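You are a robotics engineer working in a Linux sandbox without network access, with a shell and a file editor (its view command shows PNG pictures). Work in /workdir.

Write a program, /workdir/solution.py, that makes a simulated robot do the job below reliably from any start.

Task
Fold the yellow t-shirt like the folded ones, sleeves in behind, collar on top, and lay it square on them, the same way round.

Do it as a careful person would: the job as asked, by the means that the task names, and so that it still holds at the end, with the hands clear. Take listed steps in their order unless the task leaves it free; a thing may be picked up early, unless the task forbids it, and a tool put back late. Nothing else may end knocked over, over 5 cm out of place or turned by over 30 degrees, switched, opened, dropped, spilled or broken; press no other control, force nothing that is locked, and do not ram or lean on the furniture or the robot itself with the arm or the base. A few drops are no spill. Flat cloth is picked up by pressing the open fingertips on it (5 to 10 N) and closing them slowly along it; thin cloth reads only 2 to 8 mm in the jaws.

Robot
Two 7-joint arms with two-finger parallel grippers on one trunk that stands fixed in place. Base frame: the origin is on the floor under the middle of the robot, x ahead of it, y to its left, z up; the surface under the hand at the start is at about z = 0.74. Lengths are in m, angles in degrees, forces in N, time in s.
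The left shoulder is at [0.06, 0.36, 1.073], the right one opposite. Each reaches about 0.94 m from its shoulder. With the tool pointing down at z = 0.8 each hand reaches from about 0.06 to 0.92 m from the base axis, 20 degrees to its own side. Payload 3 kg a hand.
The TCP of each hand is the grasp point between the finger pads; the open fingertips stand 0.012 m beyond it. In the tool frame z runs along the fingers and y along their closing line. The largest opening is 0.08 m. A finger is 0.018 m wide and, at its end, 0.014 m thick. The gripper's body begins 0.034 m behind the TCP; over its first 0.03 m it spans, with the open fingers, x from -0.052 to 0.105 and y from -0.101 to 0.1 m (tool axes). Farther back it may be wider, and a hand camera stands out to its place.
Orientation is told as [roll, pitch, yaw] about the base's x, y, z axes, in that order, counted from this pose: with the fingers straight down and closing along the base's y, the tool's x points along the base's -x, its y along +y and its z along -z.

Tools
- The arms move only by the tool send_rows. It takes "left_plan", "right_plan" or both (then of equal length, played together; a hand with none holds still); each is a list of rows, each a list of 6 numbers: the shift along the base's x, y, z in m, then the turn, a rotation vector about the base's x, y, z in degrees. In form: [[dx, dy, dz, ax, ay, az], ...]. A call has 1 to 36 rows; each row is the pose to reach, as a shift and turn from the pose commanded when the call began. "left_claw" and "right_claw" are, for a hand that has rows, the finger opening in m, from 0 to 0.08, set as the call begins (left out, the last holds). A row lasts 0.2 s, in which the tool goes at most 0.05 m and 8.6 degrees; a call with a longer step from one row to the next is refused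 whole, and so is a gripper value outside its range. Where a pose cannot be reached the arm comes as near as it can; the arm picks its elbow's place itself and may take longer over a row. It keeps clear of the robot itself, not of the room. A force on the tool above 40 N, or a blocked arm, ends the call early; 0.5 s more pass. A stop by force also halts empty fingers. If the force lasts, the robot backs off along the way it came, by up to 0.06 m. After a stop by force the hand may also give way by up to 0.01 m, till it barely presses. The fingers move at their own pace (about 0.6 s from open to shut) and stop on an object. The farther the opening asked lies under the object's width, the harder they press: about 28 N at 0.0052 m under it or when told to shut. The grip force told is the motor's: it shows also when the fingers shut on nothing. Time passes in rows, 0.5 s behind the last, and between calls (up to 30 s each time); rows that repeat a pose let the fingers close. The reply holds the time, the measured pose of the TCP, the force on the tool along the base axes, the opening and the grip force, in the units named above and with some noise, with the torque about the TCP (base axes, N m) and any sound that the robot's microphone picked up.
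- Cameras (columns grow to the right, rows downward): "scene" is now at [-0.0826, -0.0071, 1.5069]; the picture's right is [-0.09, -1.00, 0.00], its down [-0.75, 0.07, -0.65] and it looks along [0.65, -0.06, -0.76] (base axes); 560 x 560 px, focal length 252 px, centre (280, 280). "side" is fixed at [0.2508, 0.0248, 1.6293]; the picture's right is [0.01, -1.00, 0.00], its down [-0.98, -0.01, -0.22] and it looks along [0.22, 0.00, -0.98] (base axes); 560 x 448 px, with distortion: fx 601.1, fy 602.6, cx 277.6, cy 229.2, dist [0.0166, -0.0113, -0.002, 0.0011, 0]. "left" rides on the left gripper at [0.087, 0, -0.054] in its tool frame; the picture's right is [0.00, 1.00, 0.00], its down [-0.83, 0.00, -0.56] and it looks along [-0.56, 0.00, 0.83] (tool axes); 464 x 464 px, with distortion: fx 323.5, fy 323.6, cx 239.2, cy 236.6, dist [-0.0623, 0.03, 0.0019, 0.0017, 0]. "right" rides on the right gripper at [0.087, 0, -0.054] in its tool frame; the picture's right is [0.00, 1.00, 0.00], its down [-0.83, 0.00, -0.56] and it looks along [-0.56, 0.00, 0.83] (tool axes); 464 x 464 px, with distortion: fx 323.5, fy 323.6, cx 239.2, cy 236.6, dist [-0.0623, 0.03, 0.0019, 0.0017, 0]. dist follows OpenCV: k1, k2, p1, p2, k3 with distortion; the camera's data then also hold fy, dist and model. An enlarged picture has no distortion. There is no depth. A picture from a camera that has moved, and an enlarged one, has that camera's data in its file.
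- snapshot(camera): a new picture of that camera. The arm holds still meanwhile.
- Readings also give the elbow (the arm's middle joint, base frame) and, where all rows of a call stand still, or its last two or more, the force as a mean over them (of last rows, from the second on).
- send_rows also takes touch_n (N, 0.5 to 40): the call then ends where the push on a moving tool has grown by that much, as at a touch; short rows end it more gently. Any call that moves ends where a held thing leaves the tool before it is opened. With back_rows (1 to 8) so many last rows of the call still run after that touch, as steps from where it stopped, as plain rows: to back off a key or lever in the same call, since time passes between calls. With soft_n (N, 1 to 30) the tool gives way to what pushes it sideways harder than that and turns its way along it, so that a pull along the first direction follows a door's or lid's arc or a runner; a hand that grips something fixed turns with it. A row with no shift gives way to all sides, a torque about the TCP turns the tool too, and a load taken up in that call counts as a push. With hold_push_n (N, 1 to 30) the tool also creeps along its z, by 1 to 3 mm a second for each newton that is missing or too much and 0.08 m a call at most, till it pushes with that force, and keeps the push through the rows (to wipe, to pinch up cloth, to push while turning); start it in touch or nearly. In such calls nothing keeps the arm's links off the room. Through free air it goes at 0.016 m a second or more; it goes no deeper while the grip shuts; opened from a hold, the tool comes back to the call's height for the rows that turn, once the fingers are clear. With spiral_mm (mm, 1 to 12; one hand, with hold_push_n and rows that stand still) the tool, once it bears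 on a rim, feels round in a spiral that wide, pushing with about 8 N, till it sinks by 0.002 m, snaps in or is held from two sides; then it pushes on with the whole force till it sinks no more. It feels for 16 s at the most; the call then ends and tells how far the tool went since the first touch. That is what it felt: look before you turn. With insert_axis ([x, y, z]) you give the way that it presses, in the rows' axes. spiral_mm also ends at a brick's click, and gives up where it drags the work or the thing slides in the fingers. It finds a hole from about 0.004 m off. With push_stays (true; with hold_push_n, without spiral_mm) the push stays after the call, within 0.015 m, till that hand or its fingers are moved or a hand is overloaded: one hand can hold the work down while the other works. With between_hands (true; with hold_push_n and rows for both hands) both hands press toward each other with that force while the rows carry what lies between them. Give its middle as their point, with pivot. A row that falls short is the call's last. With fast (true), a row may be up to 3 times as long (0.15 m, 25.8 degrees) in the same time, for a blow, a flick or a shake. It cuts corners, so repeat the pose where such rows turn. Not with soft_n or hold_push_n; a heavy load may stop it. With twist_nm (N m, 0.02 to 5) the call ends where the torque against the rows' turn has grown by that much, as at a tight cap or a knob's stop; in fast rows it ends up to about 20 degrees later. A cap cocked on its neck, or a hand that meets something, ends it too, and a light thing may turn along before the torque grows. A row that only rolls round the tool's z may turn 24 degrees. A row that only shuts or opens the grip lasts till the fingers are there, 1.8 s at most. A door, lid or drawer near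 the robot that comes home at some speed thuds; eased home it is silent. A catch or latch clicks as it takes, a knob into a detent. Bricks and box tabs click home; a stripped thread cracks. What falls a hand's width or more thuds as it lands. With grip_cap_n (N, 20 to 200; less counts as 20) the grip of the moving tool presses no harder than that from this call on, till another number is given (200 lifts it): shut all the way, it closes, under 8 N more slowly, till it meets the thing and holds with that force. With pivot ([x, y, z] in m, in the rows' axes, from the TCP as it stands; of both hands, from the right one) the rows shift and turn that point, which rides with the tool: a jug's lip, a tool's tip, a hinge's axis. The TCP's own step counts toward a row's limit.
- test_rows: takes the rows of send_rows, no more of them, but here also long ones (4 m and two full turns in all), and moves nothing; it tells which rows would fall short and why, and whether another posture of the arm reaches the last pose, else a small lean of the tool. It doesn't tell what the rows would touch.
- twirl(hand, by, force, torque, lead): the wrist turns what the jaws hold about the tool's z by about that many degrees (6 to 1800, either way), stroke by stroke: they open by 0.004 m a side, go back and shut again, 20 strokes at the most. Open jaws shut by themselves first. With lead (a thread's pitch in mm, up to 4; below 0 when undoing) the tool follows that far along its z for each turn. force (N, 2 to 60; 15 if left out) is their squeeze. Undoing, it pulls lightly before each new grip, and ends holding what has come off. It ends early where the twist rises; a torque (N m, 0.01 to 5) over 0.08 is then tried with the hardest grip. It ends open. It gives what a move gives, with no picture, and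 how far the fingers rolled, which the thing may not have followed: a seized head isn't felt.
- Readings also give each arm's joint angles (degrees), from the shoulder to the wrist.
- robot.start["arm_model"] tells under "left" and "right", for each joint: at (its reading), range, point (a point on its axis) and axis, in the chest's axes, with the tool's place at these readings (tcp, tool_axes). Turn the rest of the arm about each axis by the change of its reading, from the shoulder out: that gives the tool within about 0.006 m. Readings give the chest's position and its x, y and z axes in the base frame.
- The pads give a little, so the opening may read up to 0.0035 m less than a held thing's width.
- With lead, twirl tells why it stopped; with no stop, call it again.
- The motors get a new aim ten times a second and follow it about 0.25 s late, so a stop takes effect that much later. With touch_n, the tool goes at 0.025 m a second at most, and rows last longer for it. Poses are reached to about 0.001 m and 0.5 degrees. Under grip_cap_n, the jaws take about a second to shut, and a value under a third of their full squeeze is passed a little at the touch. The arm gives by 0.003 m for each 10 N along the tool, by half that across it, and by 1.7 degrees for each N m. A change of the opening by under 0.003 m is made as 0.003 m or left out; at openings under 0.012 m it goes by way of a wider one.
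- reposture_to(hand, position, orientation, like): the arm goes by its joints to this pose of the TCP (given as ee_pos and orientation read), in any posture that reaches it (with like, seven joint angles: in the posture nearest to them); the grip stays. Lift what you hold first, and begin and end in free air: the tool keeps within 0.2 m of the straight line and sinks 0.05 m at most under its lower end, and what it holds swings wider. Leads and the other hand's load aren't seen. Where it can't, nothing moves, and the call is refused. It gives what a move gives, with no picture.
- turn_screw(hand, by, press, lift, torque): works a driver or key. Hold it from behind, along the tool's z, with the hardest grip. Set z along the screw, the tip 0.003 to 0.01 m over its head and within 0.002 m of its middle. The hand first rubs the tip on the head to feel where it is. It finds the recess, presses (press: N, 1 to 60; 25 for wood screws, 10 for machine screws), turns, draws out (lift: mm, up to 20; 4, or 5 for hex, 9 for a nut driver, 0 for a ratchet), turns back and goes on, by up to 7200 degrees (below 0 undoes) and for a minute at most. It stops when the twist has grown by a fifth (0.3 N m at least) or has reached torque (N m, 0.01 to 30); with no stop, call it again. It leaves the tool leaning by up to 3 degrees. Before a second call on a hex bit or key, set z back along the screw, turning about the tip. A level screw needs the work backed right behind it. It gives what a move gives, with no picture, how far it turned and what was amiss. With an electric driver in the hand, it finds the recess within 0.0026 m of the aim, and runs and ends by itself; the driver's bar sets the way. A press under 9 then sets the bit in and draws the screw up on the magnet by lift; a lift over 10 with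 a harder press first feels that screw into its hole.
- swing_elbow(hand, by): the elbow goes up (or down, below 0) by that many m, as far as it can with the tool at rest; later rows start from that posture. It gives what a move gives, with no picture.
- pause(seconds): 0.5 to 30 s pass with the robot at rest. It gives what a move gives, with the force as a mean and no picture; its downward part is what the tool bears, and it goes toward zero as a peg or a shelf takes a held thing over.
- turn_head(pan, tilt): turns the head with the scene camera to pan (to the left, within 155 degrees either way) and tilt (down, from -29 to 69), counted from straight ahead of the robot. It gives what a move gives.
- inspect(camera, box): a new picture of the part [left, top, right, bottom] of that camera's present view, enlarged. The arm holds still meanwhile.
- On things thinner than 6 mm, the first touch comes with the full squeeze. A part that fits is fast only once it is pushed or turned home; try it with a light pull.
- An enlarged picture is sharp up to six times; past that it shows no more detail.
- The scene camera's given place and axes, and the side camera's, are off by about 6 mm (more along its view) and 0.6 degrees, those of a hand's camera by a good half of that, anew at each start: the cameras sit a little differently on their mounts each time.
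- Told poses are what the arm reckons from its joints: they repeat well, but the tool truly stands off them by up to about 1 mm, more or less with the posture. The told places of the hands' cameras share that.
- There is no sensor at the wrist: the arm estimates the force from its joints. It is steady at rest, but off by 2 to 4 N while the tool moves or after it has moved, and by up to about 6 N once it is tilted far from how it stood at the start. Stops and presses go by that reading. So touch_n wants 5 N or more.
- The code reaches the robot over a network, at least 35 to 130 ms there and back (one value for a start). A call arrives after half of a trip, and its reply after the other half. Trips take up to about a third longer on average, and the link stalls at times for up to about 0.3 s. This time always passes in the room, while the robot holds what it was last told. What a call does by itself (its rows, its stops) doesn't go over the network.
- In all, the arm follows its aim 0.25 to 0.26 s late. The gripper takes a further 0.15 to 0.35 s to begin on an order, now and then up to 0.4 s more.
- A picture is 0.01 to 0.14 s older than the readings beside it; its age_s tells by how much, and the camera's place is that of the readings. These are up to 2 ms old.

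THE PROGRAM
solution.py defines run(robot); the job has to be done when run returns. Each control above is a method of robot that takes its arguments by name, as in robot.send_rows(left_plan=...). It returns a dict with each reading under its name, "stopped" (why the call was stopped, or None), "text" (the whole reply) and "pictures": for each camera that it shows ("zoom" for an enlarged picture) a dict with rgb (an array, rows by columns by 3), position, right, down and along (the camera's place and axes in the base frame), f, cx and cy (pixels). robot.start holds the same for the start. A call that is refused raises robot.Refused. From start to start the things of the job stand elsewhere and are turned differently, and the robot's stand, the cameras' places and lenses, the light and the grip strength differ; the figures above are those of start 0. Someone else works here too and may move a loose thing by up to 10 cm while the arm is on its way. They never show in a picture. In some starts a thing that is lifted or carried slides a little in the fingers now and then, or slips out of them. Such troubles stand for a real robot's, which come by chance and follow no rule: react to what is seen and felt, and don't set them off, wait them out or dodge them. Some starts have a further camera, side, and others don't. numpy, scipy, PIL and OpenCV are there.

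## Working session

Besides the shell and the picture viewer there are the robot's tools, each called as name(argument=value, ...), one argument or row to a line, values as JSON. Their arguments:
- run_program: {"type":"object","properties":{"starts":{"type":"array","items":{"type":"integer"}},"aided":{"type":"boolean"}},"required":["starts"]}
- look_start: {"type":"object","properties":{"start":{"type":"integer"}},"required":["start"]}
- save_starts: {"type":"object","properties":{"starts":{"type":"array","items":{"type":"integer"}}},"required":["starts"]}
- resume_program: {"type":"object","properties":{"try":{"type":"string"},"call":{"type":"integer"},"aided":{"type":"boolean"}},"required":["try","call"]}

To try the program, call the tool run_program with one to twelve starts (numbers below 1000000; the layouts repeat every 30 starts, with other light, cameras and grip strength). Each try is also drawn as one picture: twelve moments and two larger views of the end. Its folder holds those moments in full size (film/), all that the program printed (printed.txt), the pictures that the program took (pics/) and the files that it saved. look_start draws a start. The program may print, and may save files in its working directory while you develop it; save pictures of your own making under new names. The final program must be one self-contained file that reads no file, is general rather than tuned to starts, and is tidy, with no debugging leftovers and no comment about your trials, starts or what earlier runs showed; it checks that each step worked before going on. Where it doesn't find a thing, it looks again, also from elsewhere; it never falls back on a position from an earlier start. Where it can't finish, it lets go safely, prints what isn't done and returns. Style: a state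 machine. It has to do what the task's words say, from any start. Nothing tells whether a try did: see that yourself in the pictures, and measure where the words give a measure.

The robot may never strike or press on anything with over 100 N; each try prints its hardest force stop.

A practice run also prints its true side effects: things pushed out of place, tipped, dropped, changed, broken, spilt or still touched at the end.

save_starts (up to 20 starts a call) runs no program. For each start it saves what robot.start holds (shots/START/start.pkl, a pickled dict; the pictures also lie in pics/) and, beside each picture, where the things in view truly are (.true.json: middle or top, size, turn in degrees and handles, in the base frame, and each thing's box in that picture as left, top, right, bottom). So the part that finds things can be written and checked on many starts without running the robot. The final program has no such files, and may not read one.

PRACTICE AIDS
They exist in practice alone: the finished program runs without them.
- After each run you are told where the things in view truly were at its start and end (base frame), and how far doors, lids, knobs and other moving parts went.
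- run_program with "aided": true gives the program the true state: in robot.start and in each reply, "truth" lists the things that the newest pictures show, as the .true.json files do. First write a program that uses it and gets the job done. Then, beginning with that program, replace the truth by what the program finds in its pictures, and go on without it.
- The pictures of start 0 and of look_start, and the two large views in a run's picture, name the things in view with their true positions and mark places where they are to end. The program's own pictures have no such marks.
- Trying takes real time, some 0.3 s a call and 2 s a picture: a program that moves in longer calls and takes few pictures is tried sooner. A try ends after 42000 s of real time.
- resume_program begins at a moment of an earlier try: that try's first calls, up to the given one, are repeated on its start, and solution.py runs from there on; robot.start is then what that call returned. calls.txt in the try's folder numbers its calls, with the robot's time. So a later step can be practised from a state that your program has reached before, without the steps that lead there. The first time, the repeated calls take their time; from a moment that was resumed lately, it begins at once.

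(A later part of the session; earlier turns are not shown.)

View /workdir/pics/m.png

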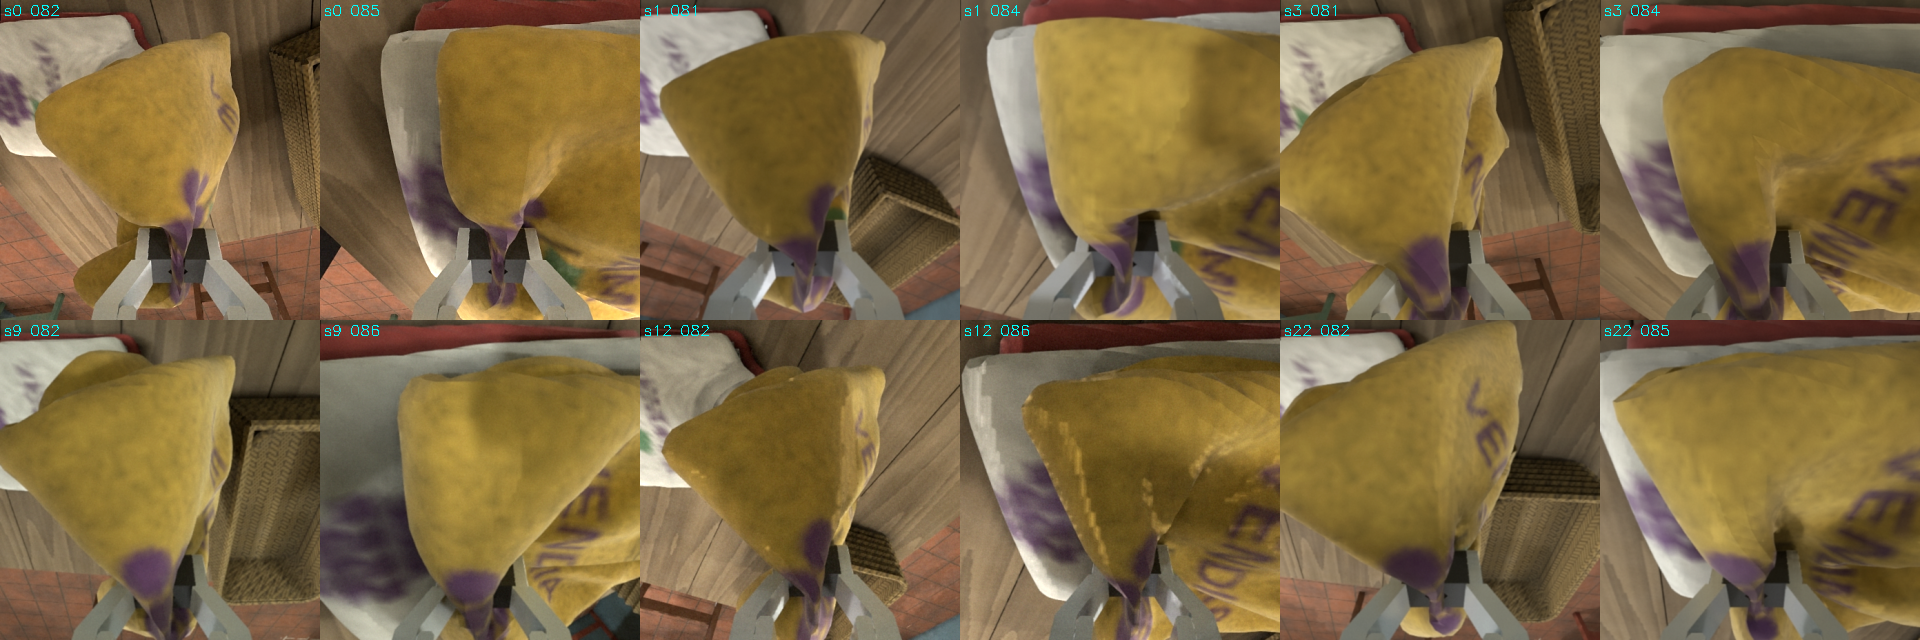

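```bash
cd /workdir && cat mk.sh && wc -l dev/*.py && cat dev/core.py
```

```text
#!/bin/bash
if [ "$1" = final ]; then cat dev/core.py dev/pile.py dev/job.py dev/main.py > solution.py
else cat dev/core.py dev/pile.py dev/job.py dev/harness.py dev/$1.py > solution.py; fi
python3 -m pyflakes solution.py 2>/dev/null || python3 -c "import ast;ast.parse(open('solution.py').read())"
  118 dev/act.py
  420 dev/core.py
   16 dev/e1.py
   26 dev/e2.py
   12 dev/e3.py
   23 dev/e4.py
   23 dev/e5.py
   29 dev/e6.py
   31 dev/e7.py
    7 dev/e8.py
   24 dev/fold.py
   66 dev/harness.py
  292 dev/job.py
   79 dev/lib.py
   62 dev/mock.py
   11 dev/mont.py
   13 dev/pick.py
   55 dev/pile.py
    9 dev/t1.py
   24 dev/t2.py
    8 dev/t3.py
    8 dev/t4.py
   12 dev/t5.py
   17 dev/tops.py
   18 dev/util.py
 1403 total
"""Fold the yellow t-shirt and lay it square on the pile of folded ones."""

import cv2
import numpy as np
from scipy import ndimage
from scipy.spatial import cKDTree
from scipy.spatial.transform import Rotation

HANDS = ("left", "right")
SIDE = {"left": 1, "right": -1}
TABLE = 0.74                    # height of the table top
TIP = 0.012                     # the fingertips stand this far beyond the TCP
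CLOTH = 0.004                   # top of the flat shirt over the table
WORK_X, WORK_Y = (0.15, 1.0), (-0.95, 0.65)
PARK = {"left": (0.53, 0.30, 1.03), "right": (0.53, -0.30, 1.03)}


class Trouble(Exception):
    """A step did not work."""


# ---------------------------------------------------------------- geometry

def heading(angle):
    return np.array([np.cos(np.radians(angle)), np.sin(np.radians(angle))])


def bearing(vector):
    return float(np.degrees(np.arctan2(vector[1], vector[0])))


def wrap(angle):
    return (angle + 180.0) % 360.0 - 180.0


class Frame:
    """Axes on the table: u toward a garment's collar, v to the left of that."""

    def __init__(self, origin=(0.0, 0.0), angle=0.0):
        self.origin, self.angle = np.array(origin, float), float(angle)
        self.axes = np.array([heading(angle), heading(angle + 90)])

    def world(self, uv):
        return self.origin + np.asarray(uv, float) @ self.axes

    def local(self, xy):
        return (np.asarray(xy, float) - self.origin) @ self.axes.T

    def moved(self, uv=(0.0, 0.0), turn=0.0):
        return Frame(self.world(uv), self.angle + turn)


def pose(xy, z, yaw=0.0, lean=0.0, toward=0.0):
    """TCP pose: turned by yaw, the fingertips leaning toward a compass direction."""
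    axis = np.append(heading(toward - 90), 0.0)
    turn = Rotation.from_rotvec(np.radians(lean) * axis) * Rotation.from_euler("z", yaw, degrees=True)
    return np.array([xy[0], xy[1], z], float), turn


def view_pose(xy, z, yaw):
    """The hand pose that puts its camera at this place, looking down past the fingers."""
    return pose(np.asarray(xy) + 0.059 * heading(yaw), z - 0.084, yaw, 23, yaw + 180)


def area_and_middle(outline):
    m = cv2.moments((outline * 1000).astype(np.float32))
    return m["m00"] / 1e6, np.array([m["m10"], m["m01"]]) / m["m00"] / 1000


def hull(outline):
    """The convex hull of an outline, as closely spaced points."""
    corners = cv2.convexHull(outline.astype(np.float32))[:, 0].astype(float)
    return np.vstack([np.linspace(a, b, 2 + int(np.linalg.norm(b - a) / 0.001))
                      for a, b in zip(corners, np.roll(corners, -1, 0))])


def band(points, axis, low, high):
    """The points whose coordinate on this axis lies between two bounds."""
    low, high = sorted((low, high))
    chosen = points[(points[:, axis] >= low) & (points[:, axis] <= high)]
    if len(chosen) < 4:
        raise Trouble("the cloth's outline is not as expected")
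    return chosen


def edge(points, axis, sign, low, high):
    """Place of an outline's edge on one side of an axis, averaged over a stretch of the other."""
    cuts = np.linspace(low, high, max(2, int(abs(high - low) / 0.01) + 1))
    return sign * float(np.median([(sign * band(points, 1 - axis, a, b)[:, axis]).max()
                                   for a, b in zip(cuts, cuts[1:])]))


class Grid:
    """A raster over a level plane, along the axes of a frame."""

    def __init__(self, frame, u_range, v_range, step):
        self.frame, self.step = frame, step
        self.corner = np.array([u_range[0], v_range[0]])
        u, v = np.meshgrid(np.arange(*u_range, step), np.arange(*v_range, step), indexing="ij")
        self.xy = frame.world(np.dstack([u, v]))

    def fill(self, outline):
        cells = (self.frame.local(outline) - self.corner) / self.step
        mask = np.zeros(self.xy.shape[:2], np.uint8)
        cv2.fillPoly(mask, [np.round(cells[:, ::-1] * 16).astype(np.int32)], 1, shift=4)
        return mask > 0

    def outline(self, mask):
        contours, _ = cv2.findContours(mask.astype(np.uint8), cv2.RETR_EXTERNAL, cv2.CHAIN_APPROX_NONE)
        cells = max(contours, key=cv2.contourArea)[:, 0, ::-1]
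        return self.frame.world(self.corner + cells * self.step)


def overlap(first, second):
    """Shared part of the area that two outlines cover."""
    both = np.vstack([first, second])
    low, high = both.min(0) - 0.01, both.max(0) + 0.01
    grid = Grid(Frame(), (low[0], high[0]), (low[1], high[1]), 0.004)
    a, b = grid.fill(first), grid.fill(second)
    return (a & b).sum() / max((a | b).sum(), 1)


def snap_to(points, outline, frame):
    """Refine a frame so that model points given in it lie on an outline."""
    tree = cKDTree(outline)
    for reach in np.geomspace(0.03, 0.004, 40):
        placed = frame.world(points)
        distance, index = tree.query(placed)
        weight = 1 / (1 + (distance / reach) ** 2) ** 2
        mean_model = np.average(points, 0, weight)
        mean_seen = np.average(outline[index], 0, weight)
        a, b = (points - mean_model) * weight[:, None], outline[index] - mean_seen
        angle = bearing([(a * b).sum(), (a[:, 0] * b[:, 1] - a[:, 1] * b[:, 0]).sum()])
        frame = Frame(mean_seen, angle).moved(-mean_model)
    return frame


def lay_over(model, outline, angles):
    """The frame, among these angles, in which a model outline best covers a seen one."""
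    middle_model, middle_seen = area_and_middle(model)[1], area_and_middle(outline)[1]
    frames = [Frame(middle_seen, angle).moved(-middle_model) for angle in angles]
    return max(frames, key=lambda frame: overlap(frame.world(model), outline))


# ---------------------------------------------------------------- pictures

def project(picture, points):
    offset = np.asarray(points, float) - picture["position"]
    depth = np.maximum(offset @ picture["along"], 1e-3)
    x, y = offset @ picture["right"] / depth, offset @ picture["down"] / depth
    if picture.get("dist") is not None:
        k1, k2, p1, p2, k3 = picture["dist"]
        x, y = np.clip(x, -1.5, 1.5), np.clip(y, -1.5, 1.5)
        r = x * x + y * y
        gain = 1 + r * (k1 + r * (k2 + r * k3))
        x, y = (x * gain + 2 * p1 * x * y + p2 * (r + 2 * x * x),
                y * gain + p1 * (r + 2 * y * y) + 2 * p2 * x * y)
    return picture["cx"] + picture["f"] * x, picture["cy"] + picture.get("fy", picture["f"]) * y


def top_view(picture, grid, z):
    """The picture redrawn on a grid at height z, and where it shows that plane."""
    col, row = project(picture, np.dstack([grid.xy, np.full(grid.xy.shape[:2], z)]))
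    rows, cols = picture["rgb"].shape[:2]
    seen = (col >= 1) & (col < cols - 2) & (row >= 1) & (row < picture.get("last_row", rows - 2))
    smooth = cv2.GaussianBlur(picture["rgb"].astype(np.float32), (0, 0), 0.8)
    col, row = (np.clip(a, -2, 4000).astype(np.float32) for a in (col, row))
    return cv2.remap(smooth, col, row, cv2.INTER_LINEAR), seen


def yellowness(rgb):
    return (np.minimum(rgb[..., 0], rgb[..., 1]) - rgb[..., 2]) / (rgb[..., :2].max(-1) + 2)


def blue_share(rgb):
    return (rgb[..., 2] + 0.5) / (rgb.sum(-1) + 2)


def yellow_mask(rgb, seen):
    """Where the yellow cloth is; the limit lies between its own hue and the wood's."""
    hue = yellowness(rgb)
    sure = seen & (hue > 0.36)
    if sure.sum() < 50:
        return np.zeros_like(seen)
    cloth = np.median(hue[sure])
    around = seen & (hue < cloth - 0.13) & (hue > 0.05)
    wood = np.median(hue[around]) if around.sum() > 50 else cloth - 0.22
    return ndimage.binary_opening(seen & (hue > 0.58 * cloth + 0.42 * wood), iterations=2)


def largest(mask):
    labels, count = ndimage.label(mask)
    if count == 0:
        return mask
    return ndimage.binary_fill_holes(labels == 1 + np.argmax(np.bincount(labels.ravel())[1:]))


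def yellow_outline(picture, z, step=0.002):
    """Outline of the shirt in the base frame, or None where it is not wholly in view."""
    grid = Grid(Frame(), WORK_X, WORK_Y, step)
    rgb, seen = top_view(picture, grid, z)
    mask = largest(ndimage.binary_closing(yellow_mask(rgb, seen), iterations=2))
    if mask.sum() * step ** 2 < 0.015 or (ndimage.binary_dilation(mask, iterations=2) & ~seen).any():
        return None
    return grid.outline(mask)


def fingertip_pixel(picture, gap):
    """The pixel midway between the near edges of the two fingertips, or None."""
    rgb = cv2.GaussianBlur(picture["rgb"].astype(np.float32), (0, 0), 1.2)
    reach = picture["f"] * (gap / 2 + 0.022) / 0.098
    top, left = int(picture["cy"] + 0.17 * picture["f"]), int(picture["cx"] - reach)
    part = rgb[top:top + int(0.23 * picture["f"]), max(left, 0):int(picture["cx"] + reach)]
    share = blue_share(part)
    behind, fingers = np.percentile(share[:6], 90), np.percentile(share[-12:], 85)
    if fingers - behind < 0.035:
        return None
    labels, count = ndimage.label(ndimage.binary_opening(share > (behind + fingers) / 2, iterations=2))
    tips = []
    for label in 1 + np.argsort(np.bincount(labels.ravel())[1:])[::-1][:2]:
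        rows, cols = np.nonzero(labels == label)
        tip = np.percentile(rows, 2)
        tips.append((cols[(rows > tip + 3) & (rows < tip + 14)].mean() if len(rows) > 500 else np.nan, tip))
    if count < 2 or np.isnan(tips).any():
        return None
    apart = abs(tips[0][0] - tips[1][0]) * 0.098 / picture["f"]
    if abs(tips[0][1] - tips[1][1]) > 5 or abs(apart - gap - 0.013) > 0.007:
        return None
    return np.mean(tips, 0) + [max(left, 0), top]


def shift_between(outline, picture, xy, z, folded):
    """How far the cloth around a point lies off an outline, and how well the two then agree.

    A folded shirt shows its print, so it is taken as the convex hull of its yellow parts.
    """
    step, reach, half = 0.001, 0.035, 0.115 if folded else 0.075
    near = Grid(Frame(xy), (-half, half), (-half, half), step)
    wide = Grid(Frame(xy), (-half - reach, half + reach), (-half - reach, half + reach), step)
    rgb, seen = top_view(picture, near, z)
    cloth = yellow_mask(rgb, seen)
    if folded and cloth.any():
        cloth = near.fill(hull(near.xy[cloth]))
    seen &= cloth | ~ndimage.binary_dilation(yellowness(rgb) < 0.04, iterations=6)
    shown = np.where(cloth, 1.0, -1.0) * seen
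    expected = np.where(wide.fill(outline), 1.0, -1.0)
    score = cv2.matchTemplate(expected.astype(np.float32), shown.astype(np.float32), cv2.TM_CCORR)
    score /= max(seen.sum(), 1)
    shifts = reach - step * np.moveaxis(np.indices(score.shape), 0, -1)
    best = np.unravel_index(np.argmax(score - 10 * (shifts ** 2).sum(-1)), score.shape)
    return shifts[best], (1 + float(score[best])) / 2


# ---------------------------------------------------------------- the robot

class Rig:
    """The robot's arms and cameras, in base-frame poses."""

    def __init__(self, robot):
        self.robot, self.now = robot, robot.start
        self.upright = {hand: list(robot.start[hand + "_joint angles"]) for hand in HANDS}
        self.lens_shifts = {hand: [] for hand in HANDS}

    def place(self, hand):
        return np.array(self.now[hand + "_ee_pos"], float)

    def turn(self, hand):
        return Rotation.from_euler("xyz", self.now[hand + "_orientation"], degrees=True)

    def gap(self, hand):
        return self.now[hand + "_finger_gap"]

    def holds(self, hand):
        return 0.0009 < self.gap(hand) < 0.02

    def raised(self, hand, by):
        return self.place(hand) + [0, 0, by], self.turn(hand)

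    def steps(self, paths, stride):
        """Cut paths of equally many poses into rows that the hands play together."""
        at = {hand: (self.place(hand), self.turn(hand)) for hand in paths}
        steps = []
        for goals in zip(*paths.values()):
            legs = {hand: (goal[0] - at[hand][0], (goal[1] * at[hand][1].inv()).as_rotvec())
                    for hand, goal in zip(paths, goals)}
            count = int(np.ceil(max(max(np.linalg.norm(shift) / stride, np.degrees(np.linalg.norm(turn)) / 7.5, 1)
                                    for shift, turn in legs.values())))
            steps += [{hand: (at[hand][0] + shift * part, Rotation.from_rotvec(turn * part) * at[hand][1])
                       for hand, (shift, turn) in legs.items()} for part in np.arange(1, count + 1) / count]
            at = dict(zip(paths, goals))
        return steps

    def plans(self, steps):
        return {hand + "_plan": [[*map(float, step[hand][0] - self.place(hand)),
                                  *map(float, (step[hand][1] * self.turn(hand).inv()).as_rotvec(degrees=True))]
                                 for step in steps] for hand in steps[0]}

    def follow(self, paths, stride=0.045, claws=None):
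        """Move along paths; tells whether the hands got to their ends."""
        steps = self.steps(paths, stride)
        extra = {hand + "_claw": float(gap) for hand, gap in (claws or {}).items()}
        for first in range(0, len(steps), 36):
            part = steps[first:first + 36]
            self.now = self.robot.send_rows(**self.plans(part), **extra)
            extra = {}
            if self.now["stopped"] or any(np.linalg.norm(self.place(hand) - part[-1][hand][0]) > 0.006
                                          for hand in paths):
                return False
        return True

    def go(self, goals, stride=0.045, claws=None):
        if not self.follow({hand: [goal] for hand, goal in goals.items()}, stride, claws):
            raise Trouble("a hand did not get where it was sent")

    def reaches(self, hand, goals):
        steps = [{hand: goal} for goal in goals]
        return "fall short" not in self.robot.test_rows(**self.plans(steps))["text"]

    def stay(self, hands, rows, claw=None, **options):
        for hand in hands:
            options[hand + "_plan"] = [[0.0] * 6] * rows
            if claw is not None:
                options[hand + "_claw"] = float(claw)
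        self.now = self.robot.send_rows(**options)

    def travel(self, hand, goal):
        """Take an empty hand to a pose in free air, with its elbow upright."""
        try:
            self.now = self.robot.reposture_to(hand=hand, position=goal[0].tolist(), like=self.upright[hand],
                                               orientation=goal[1].as_euler("xyz", degrees=True).tolist())
        except self.robot.Refused:
            self.follow({hand: [goal]})

    def park(self, hands=HANDS):
        """Hands up and apart, so that the head camera sees the table."""
        for hand in hands:
            if np.linalg.norm(self.place(hand) - PARK[hand]) > 0.01 or self.turn(hand).magnitude() > 0.05:
                self.travel(hand, pose(PARK[hand][:2], PARK[hand][2]))

    def look_down(self, xy, z, yaw):
        """The right hand's picture of the table from a place above it."""
        self.travel("right", view_pose(xy, z, yaw))
        return self.hand_picture("right", calibrate=True)

    def hand_picture(self, hand, calibrate=False):
        """A hand camera's picture, its place corrected by where it shows the fingertips."""
        picture = dict(self.robot.snapshot(camera=hand)["pictures"][hand])
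        for key in ("position", "right", "down", "along"):
            picture[key] = np.array(picture[key], float)
        tips = self.place(hand) + self.turn(hand).apply([-0.009, 0.0, -TIP])
        expected = np.array(project(picture, tips))
        found = fingertip_pixel(picture, self.gap(hand)) if calibrate else None
        if found is not None:
            self.lens_shifts[hand].append((expected - found) * ((tips - picture["position"]) @ picture["along"])
                                          / picture["f"])
        if self.lens_shifts[hand]:
            right, down = np.median(self.lens_shifts[hand], 0)
            picture["position"] = picture["position"] + right * picture["right"] + down * picture["down"]
        picture["last_row"] = expected[1] - 24
        return picture

    def head_picture(self, around=None):
        """The head camera's picture, enlarged on an outline where one is given."""
        picture = self.robot.snapshot(camera="scene")["pictures"]["scene"] if around is None else None
        if picture is not None:
            self.head = picture
            return picture
        col, row = project(self.head, np.c_[around, np.full(len(around), TABLE)])
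        half = max(np.ptp(col), np.ptp(row)) / 2 + 0.14 * self.head["f"]
        middle = np.array([col.min() + col.max(), row.min() + row.max()]) / 2
        size = np.array(self.head["rgb"].shape[1::-1])
        box = [*np.maximum(middle - half, 0), *np.minimum(middle + half, size)]
        return self.robot.inspect(camera="scene", box=[int(value) for value in box])["pictures"]["zoom"]


# ---------------------------------------------------------------- the shirt

class Shirt:
    """The open shirt's outline and measures, in a frame at the middle of its hem."""

    def __init__(self, outline):
        middle = area_and_middle(outline)[1]

        def symmetry(angle):
            frame = Frame(middle, angle)
            return overlap(outline, frame.world(frame.local(outline) * [1, -1]))

        angle = max(np.arange(-90, 90, 4.0), key=symmetry)
        angle = max(angle + np.arange(-3, 3.1, 0.5), key=symmetry)
        self.symmetry = symmetry(angle)
        points = Frame(middle, angle).local(outline)
        sleeves_ahead = points[np.argmax(np.abs(points[:, 1])), 0] > 0
        frame = Frame(middle, angle if sleeves_ahead else wrap(angle + 180))
        self.frame = frame.moved((edge(frame.local(outline), 0, -1, -0.08, 0.08), 0))
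        self.points = points = self.frame.local(outline)
        self.length = points[:, 0].max()
        self.body = {side: edge(points, 1, side, 0.02, 0.08) for side in (1, -1)}
        self.cuff, self.seam = {}, {}
        for side in (1, -1):
            tip = points[np.argmax(side * points[:, 1])]
            top = band(points[points[:, 0] > tip[0]], 1, tip[1] - side * 0.012, tip[1] - side * 0.08)
            line = np.polyfit(top[:, 1], top[:, 0], 1)
            self.cuff[side] = np.array([np.polyval(line, tip[1]), tip[1]])
            self.seam[side] = heading(bearing([-side * line[0], -side]))

    def is_open(self):
        return (self.symmetry > 0.93 and all(side * (self.cuff[side][1] - self.body[side]) > 0.04
                                             and self.seam[side][0] > 0.1 for side in (1, -1)))

    def silhouette(self, folds):
        """The outline with the sides folded in along the lines v = folds[side]."""
        return np.c_[self.points[:, 0], np.clip(self.points[:, 1], folds.get(-1, -1), folds.get(1, 1))]

    def locate(self, outline, folds):
        """Find the shirt's frame again in a new outline; tells how well the outline fits."""
        model = self.silhouette(folds)
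        frame = lay_over(model, outline, self.frame.angle + np.arange(-45, 46, 3))
        free = (self.points[:, 1] > folds.get(-1, -1) + 0.03) & (self.points[:, 1] < folds.get(1, 1) - 0.03)
        self.frame = snap_to(self.points[free], outline, frame)
        return overlap(self.frame.world(model), outline)
```

```bash
cd /workdir && cat dev/pile.py dev/job.py
```

```text
# ---------------------------------------------------------------- folded shirts

def pale_mask(rgb, seen):
    """Where things are paler than the wood, as the top shirt of the pile is."""
    share = blue_share(rgb)
    wooden = seen & (yellowness(rgb) > 0.05) & ~yellow_mask(rgb, seen)
    if wooden.sum() < 50:
        return np.zeros_like(seen)
    wood = np.median(share[wooden])
    pale = seen & (share > wood + 0.035)
    if pale.sum() < 50:
        return pale
    return ndimage.binary_opening(seen & (share > (wood + np.percentile(share[pale], 35)) / 2), iterations=2)


def pale_patches(picture, z, step=0.002):
    """Outlines of the pale patches on the table, each with whether it is wholly in view."""
    grid = Grid(Frame(), (0.2, 0.95), WORK_Y, step)
    rgb, seen = top_view(picture, grid, z)
    seen[[0, -1]] = seen[:, [0, -1]] = False
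    labels, count = ndimage.label(ndimage.binary_closing(pale_mask(rgb, seen), iterations=2))
    sizes = np.bincount(labels.ravel()) * step ** 2
    patches = [ndimage.binary_fill_holes(labels == label) for label in np.argsort(-sizes)
               if label and 0.008 < sizes[label] < 0.09]
    return [(grid.outline(patch), not (ndimage.binary_dilation(patch, iterations=3) & ~seen).any())
            for patch in patches]


class Folded:
    """A folded shirt: its outline, its size and a frame at its middle."""

    def __init__(self, outline, angle=None):
        self.outline, rim = outline, hull(outline)
        middle = area_and_middle(rim)[1]
        if angle is None:
            angle = cv2.minAreaRect(rim.astype(np.float32))[2]
            angle = wrap(max(angle + np.arange(4) * 90.0, key=lambda a: self.notch(Frame(middle, a))))
        for _ in range(2):
            points = Frame(middle, angle).local(rim)
            near, far = ([edge(points, 1, side, low, low + 0.03) for side in (1, -1)] for low in (-0.075, 0.035))
            left, right = (edge(points, 0, -1, low, low + 0.03) for low in (0.025, -0.055))
            angle += (2 * bearing([0.11, np.mean(far) - np.mean(near)]) + bearing([0.08, right - left])) / 3
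        points = Frame(middle, angle).local(rim)
        self.back, self.front = edge(points, 0, -1, -0.04, 0.04), edge(points, 0, 1, -0.04, 0.04)
        self.left, self.right = (edge(points, 1, side, -0.07, 0.07) for side in (1, -1))
        self.frame = Frame(middle, angle).moved(((self.back + self.front) / 2, (self.left + self.right) / 2))
        self.length, self.width = self.front - self.back, self.left - self.right
        self.fill = area_and_middle(rim)[0] / (self.length * self.width)

    def notch(self, frame):
        """How deep the outline is cut in at the middle of the end that a frame points to."""
        return (edge(frame.local(hull(self.outline)), 0, 1, -0.02, 0.02)
                - edge(frame.local(self.outline), 0, 1, -0.02, 0.02))


# ---------------------------------------------------------------- handling cloth

PRESS = 7.0                     # push of the open fingertips on the cloth, N
SIDE_OPENING, SIDE_COVER = 0.031, -0.002
HALF_OPENING, HALF_COVER, HALF_INSET = 0.034, -0.003, 0.009
CARRY_OPENING, CARRY_COVER = 0.07, -0.004
HEM_MARGIN, SHOULDER_MARGIN = 0.001, 0.011
OVERHANG = 0.008
LAY_LEAN, LAY_DRAG, LAY_HEIGHT, LAY_SHIFT = 0, 0.012, 0.032, 0.006
LIFT_BACK = 0.6
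AGREE = 0.93


class Pinch:
    """A pinch across the cloth's edge, at a point where the edge faces a compass direction.

    The outer fingertip covers the edge by a little, or stands a little off it; the inner
    one comes down on the anchor, the point of the cloth that then stays with the hand.
    """

    def __init__(self, at, outward, yaw, opening, cover):
        self.at, self.outward, self.yaw = np.array(at, float), outward, yaw
        self.opening, self.cover = opening, cover

    def anchor(self):
        return self.at - heading(self.outward) * (self.cover + self.opening)

    def pose(self, z, aside=0.0):
        middle = self.at - heading(self.outward) * (self.cover + self.opening / 2)
        return pose(middle - aside * heading(self.yaw), z, self.yaw)

    def arc(self, hinge, slack, landing, spread=0.0, tilt=0.0):
        """Poses that turn the pinched cloth over a hinge, whose u points to the pinch."""
        reach, along = hinge.local(self.anchor())
        lead = hinge.local(self.pose(0)[0][:2]) - [slack + reach, along]
        twist = wrap(self.outward - hinge.angle)
        poses = []
        for part in np.arange(1, 15) / 14:
            cos, sin = np.cos(np.pi * part), np.sin(np.pi * part)
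            xy = hinge.world([slack + reach * cos, along] + lead * max(0.0, 1 - 2 * part))
            place, turn = pose(xy, TABLE + TIP + 0.002 + 0.7 * reach * sin + landing * part,
                               self.yaw - twist * (1 - cos), spread * min(1.0, 2 * part), self.yaw)
            poses.append((place, pose(xy, 0, 0, tilt * part ** 2, hinge.angle)[1] * turn))
        return poses


class Hands:
    """Pinching, turning over and letting go of cloth."""

    def __init__(self, rig):
        self.rig = rig

    def pinch(self, pinches, outline, z, folded=False):
        """Aim each hand by its own camera and pinch; a hand that misses tries farther in."""
        rig, found, waiting = self.rig, [], dict(pinches)
        least, hover, aside = (0.005, 0.085, 0.02) if folded else (0.0009, 0.065, 0.0)
        for attempt in range(3):
            rig.go({hand: pinch.pose(z + TIP + hover, aside) for hand, pinch in waiting.items()},
                   claws={hand: pinch.opening for hand, pinch in waiting.items()})
            for hand, pinch in waiting.items():
                if attempt == 0:
                    found.append(np.zeros(2))
                picture = rig.hand_picture(hand, calibrate=True)
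                index = list(pinches).index(hand)
                shift, agreement = shift_between(outline + found[index], picture, pinch.at, z, folded)
                if attempt == 0 and (agreement < AGREE or np.abs(shift).max() > 0.031):
                    raise Trouble("the shirt does not lie where it was seen")
                if agreement > AGREE:
                    pinch.at += shift
                    found[index] = found[index] + shift
            self.mean_shift = np.mean(found, 0)
            rig.follow({hand: [pinch.pose(z + TIP + 0.03), pinch.pose(z + TIP + 0.003)]
                        for hand, pinch in waiting.items()})
            rig.stay(waiting, 7, hold_push_n=PRESS)
            rig.stay(waiting, 2, claw=0, hold_push_n=PRESS)
            waiting = {hand: pinch for hand, pinch in waiting.items() if not least < rig.gap(hand) < 0.02}
            if not waiting:
                return
            rig.stay(waiting, 1, claw=max(pinch.opening for pinch in waiting.values()))
            rig.go({hand: rig.raised(hand, 0.05) for hand in waiting})
            for pinch in waiting.values():
                pinch.cover += 0.005
        raise Trouble("the cloth could not be pinched")

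    def turn_over(self, pinches, hinge, arcs, opening, sweep, sink):
        """Carry the pinches along their arcs, let go and stroke the cloth's ends flat."""
        rig = self.rig
        if not rig.follow(arcs) or not all(rig.holds(hand) for hand in arcs):
            raise Trouble("the cloth was not carried over")
        rig.stay(arcs, 1, claw=opening)
        strokes = {}
        for hand, pinch in pinches.items():
            way = heading(2 * hinge.angle + 180 - pinch.outward)
            place, turn = arcs[hand][-1]
            strokes[hand] = [(place + [*way * far, up - sink], turn) for far, up in
                             ((sweep / 4, 0), (sweep, 0), (sweep + 0.012, 0.025), (sweep + 0.012, 0.06))]
        rig.follow(strokes, stride=0.02)

    def withdraw(self):
        """Each hand to its own side, low under the other arm, and then to its parking place."""
        rig = self.rig
        inside = [hand for hand in HANDS if SIDE[hand] * rig.place(hand)[1] < 0.16]
        if inside:
            rig.follow({hand: [pose((rig.place(hand)[0], SIDE[hand] * 0.17),
                                    max(rig.place(hand)[2], 0.85 if rig.place(hand)[0] < 0.45 else 0.9))]
                        for hand in inside})
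        rig.park()


# ---------------------------------------------------------------- the job

class Job:
    """The state machine: each state does one step and returns the next state."""

    def __init__(self, robot):
        self.rig = Rig(robot)
        self.hands = Hands(self.rig)
        self.shirt = self.outline = self.pile = self.pile_z = self.packet = None
        self.folds = {}

    def run(self):
        state = self.find_pile
        while state is not None:
            state = state()

    def find_pile(self):
        self.survey_pile([(0.5, -0.47), (0.5, -0.7), (0.5, -0.25)])
        return self.find_shirt

    def survey_pile(self, places):
        rig = self.rig
        for place in places:
            for _ in range(3):
                patches = pale_patches(rig.look_down(place, 1.27, -90), TABLE + 0.03)
                if not patches:
                    break
                outline, whole = min(patches, key=lambda patch: not patch[1])
                place = area_and_middle(outline)[1]
                if whole and self.measure_pile(Folded(outline).frame):
                    return
        raise Trouble("the pile of folded shirts was not found")

    def measure_pile(self, rough):
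        """Two views of the pile; its rim's height is where they agree."""
        pictures = [self.rig.look_down(rough.world((u, 0)), 1.15, rough.angle - 90) for u in (-0.08, 0.08)]
        z = TABLE + 0.03
        for _ in range(2):
            seen = [[Folded(outline) for outline, whole in pale_patches(picture, z) if whole] for picture in pictures]
            if not all(seen):
                return False
            views = [min(piles, key=lambda pile: np.linalg.norm(pile.frame.origin - rough.origin)) for piles in seen]
            slopes = [(picture["position"][:2] - view.frame.origin) / (picture["position"][2] - z)
                      for picture, view in zip(pictures, views)]
            apart, closing = views[0].frame.origin - views[1].frame.origin, slopes[1] - slopes[0]
            z += float(apart @ closing / (closing @ closing))
        turn = wrap(views[1].frame.angle - views[0].frame.angle)
        if abs(turn) > 4 or not TABLE < z < TABLE + 0.15 or min(view.fill for view in views) < 0.88:
            return False
        self.pile, self.pile_z = views[0], z
        self.pile.frame = Frame((views[0].frame.origin + views[1].frame.origin) / 2, views[0].frame.angle + turn / 2)
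        return True

    def shirt_outline(self):
        self.rig.park()
        outline = yellow_outline(self.rig.head_picture(), TABLE + CLOTH)
        if outline is not None:
            outline = yellow_outline(self.rig.head_picture(outline), TABLE + CLOTH)
        if outline is None:
            raise Trouble("the yellow shirt was not found")
        return outline

    def find_shirt(self):
        self.outline = self.shirt_outline()
        self.shirt = Shirt(self.outline)
        if not self.shirt.is_open():
            raise Trouble("the shirt does not lie open")
        return self.fold_side

    def fold_side(self):
        shirt, frame = self.shirt, self.shirt.frame
        side = -1 if 1 in self.folds else 1
        far, near = HANDS[::side]
        seam = shirt.seam[side]
        facing = bearing(side * np.array([-seam[1], seam[0]]))
        pinches = {near: Pinch(frame.world((0.022, shirt.body[side])), frame.angle + side * 90, frame.angle,
                               SIDE_OPENING, SIDE_COVER),
                   far: Pinch(frame.world(shirt.cuff[side] + 0.026 * seam), frame.angle + facing,
                              frame.angle + facing - side * 90, SIDE_OPENING, SIDE_COVER)}
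        self.hands.pinch(pinches, self.outline, TABLE + CLOTH)
        hem, shoulder = (side * (self.pile.width / 2 + margin) for margin in (HEM_MARGIN, SHOULDER_MARGIN))
        hinge = Frame(frame.world((0, hem)) + self.hands.mean_shift,
                      frame.angle + bearing([shirt.length, shoulder - hem]) + side * 90)
        landing = {near: 0.012, far: 0.017 if self.folds else 0.012}
        arcs = {hand: pinch.arc(hinge, 0.015, landing[hand]) for hand, pinch in pinches.items()}
        self.hands.turn_over(pinches, hinge, arcs, opening=0.02, sweep=0.05, sink=0)
        self.hands.withdraw()
        self.folds[side] = side * self.pile.width / 2
        return self.check_side

    def check_side(self):
        self.outline = self.shirt_outline()
        if self.shirt.locate(self.outline, self.folds) < 0.85:
            raise Trouble("the side was not folded in")
        return self.fold_half if len(self.folds) == 2 else self.fold_side

    def outline_from_above(self, height, z):
        picture = self.rig.look_down(area_and_middle(self.outline)[1], TABLE + height, self.shirt.frame.angle - 90)
        outline = yellow_outline(picture, z)
        if outline is None:
            raise Trouble("the shirt does not lie where it was seen")
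        return outline

    def fold_half(self):
        outline = self.outline = self.outline_from_above(0.44, TABLE + 0.008)
        self.rig.park()
        frame, length = self.shirt.frame, self.shirt.length
        points = frame.local(outline)
        hem, top = (np.mean([edge(points, 1, side, u, u + 0.06) for side in (1, -1)]) for u in (0.03, length - 0.12))
        frame = frame.moved((0, hem), bearing([length - 0.15, top - hem]))
        frame = frame.moved((edge(frame.local(outline), 0, -1, -0.07, 0.07), 0))
        points = frame.local(outline)
        length = points[:, 0].max()
        pinches = {}
        for hand, side in SIDE.items():
            v = edge(points, 1, side, length - 0.08, length - 0.04) - side * HALF_INSET
            pinches[hand] = Pinch(frame.world((edge(points, 0, 1, v - 0.007, v + 0.007), v)), frame.angle,
                                  frame.angle - side * 90, HALF_OPENING, HALF_COVER)
        if np.linalg.norm(pinches["left"].at - pinches["right"].at) < 0.135:
            raise Trouble("the shirt is too narrow for both hands")
        self.hands.pinch(pinches, outline, TABLE + 0.008)
        hinge = Frame(frame.world(((length - 0.012 - OVERHANG) / 2, 0)) + self.hands.mean_shift, frame.angle)
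        arcs = {hand: pinch.arc(hinge, 0.014, 0.028, spread=12, tilt=15) for hand, pinch in pinches.items()}
        self.hands.turn_over(pinches, hinge, arcs, opening=0.024, sweep=0.055, sink=0.008)
        self.hands.withdraw()
        return self.check_half

    def check_half(self):
        self.outline = self.shirt_outline()
        self.outline = hull(self.outline_from_above(0.38, TABLE + 0.012))
        self.packet = Folded(self.outline, self.shirt.frame.angle + 180)
        if self.packet.length > 0.65 * self.shirt.length or self.packet.fill < 0.85:
            raise Trouble("the shirt was not folded in half")
        return self.pick_up

    def pick_up(self):
        rig, packet = self.rig, self.packet
        pinch = Pinch(packet.frame.world((-packet.length / 2, 0)), packet.frame.angle + 180,
                      wrap(packet.frame.angle - 90), CARRY_OPENING, CARRY_COVER)
        rig.park()
        self.hands.pinch({"right": pinch}, self.outline, TABLE + 0.014, folded=True)
        self.hang = packet.length - pinch.opening - pinch.cover + 0.01
        start, way = rig.place("right")[:2], heading(packet.frame.angle) * self.hang * LIFT_BACK
        lift = [pose(start + 0.67 * way, TABLE + TIP + 0.7 * self.hang, pinch.yaw),
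                pose(start + way, self.pile_z + TIP + self.hang + 0.04, pinch.yaw)]
        if not rig.follow({"right": lift}, stride=0.03) or not rig.holds("right"):
            raise Trouble("the folded shirt was not lifted")
        return self.lay_down

    def lay_down(self):
        rig, frame = self.rig, self.pile.frame
        start, high = rig.place("right")[:2], rig.place("right")[2]
        first, yaw = rig.now["right_orientation"][2], frame.angle - 90
        end = self.packet.length / 2 - self.hang + 0.01 + LAY_SHIFT
        begin = end + self.hang + LAY_DRAG
        over = frame.world((begin, 0))
        carry = [pose(start + (over - start) * part, high, first + (yaw - first) * part)
                 for part in (0.25, 0.5, 0.75, 1, 1)]
        if not rig.follow({"right": carry}, stride=0.03) or not rig.holds("right"):
            raise Trouble("the folded shirt was not carried to the pile")
        rig.hand_picture("right")
        touch, low = high - 0.025, self.pile_z + TIP + LAY_HEIGHT
        for lean in (LAY_LEAN, LAY_LEAN - 10, LAY_LEAN - 20, LAY_LEAN - 30):
            lay = [pose(frame.world((begin + (end - begin) * part, 0)), touch + (low - touch) * part, yaw,
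                        lean * min(1, 1.5 * part), frame.angle) for part in (0, 0.33, 0.67, 1)]
            if rig.reaches("right", lay):
                break
        rig.follow({"right": lay}, stride=0.02)
        rig.hand_picture("right")
        rig.stay(["right"], 2, claw=0.06)
        rig.follow({"right": [rig.raised("right", 0.04), rig.raised("right", 0.1)]}, stride=0.03)
        return self.check_pile

    def check_pile(self):
        frame = self.pile.frame
        picture = self.rig.look_down(frame.origin, 1.15, frame.angle - 90)
        outline = yellow_outline(picture, self.pile_z + 0.022)
        if outline is None:
            raise Trouble("the yellow shirt is not on the pile")
        self.laid = Folded(hull(outline), frame.angle)
        return None
```

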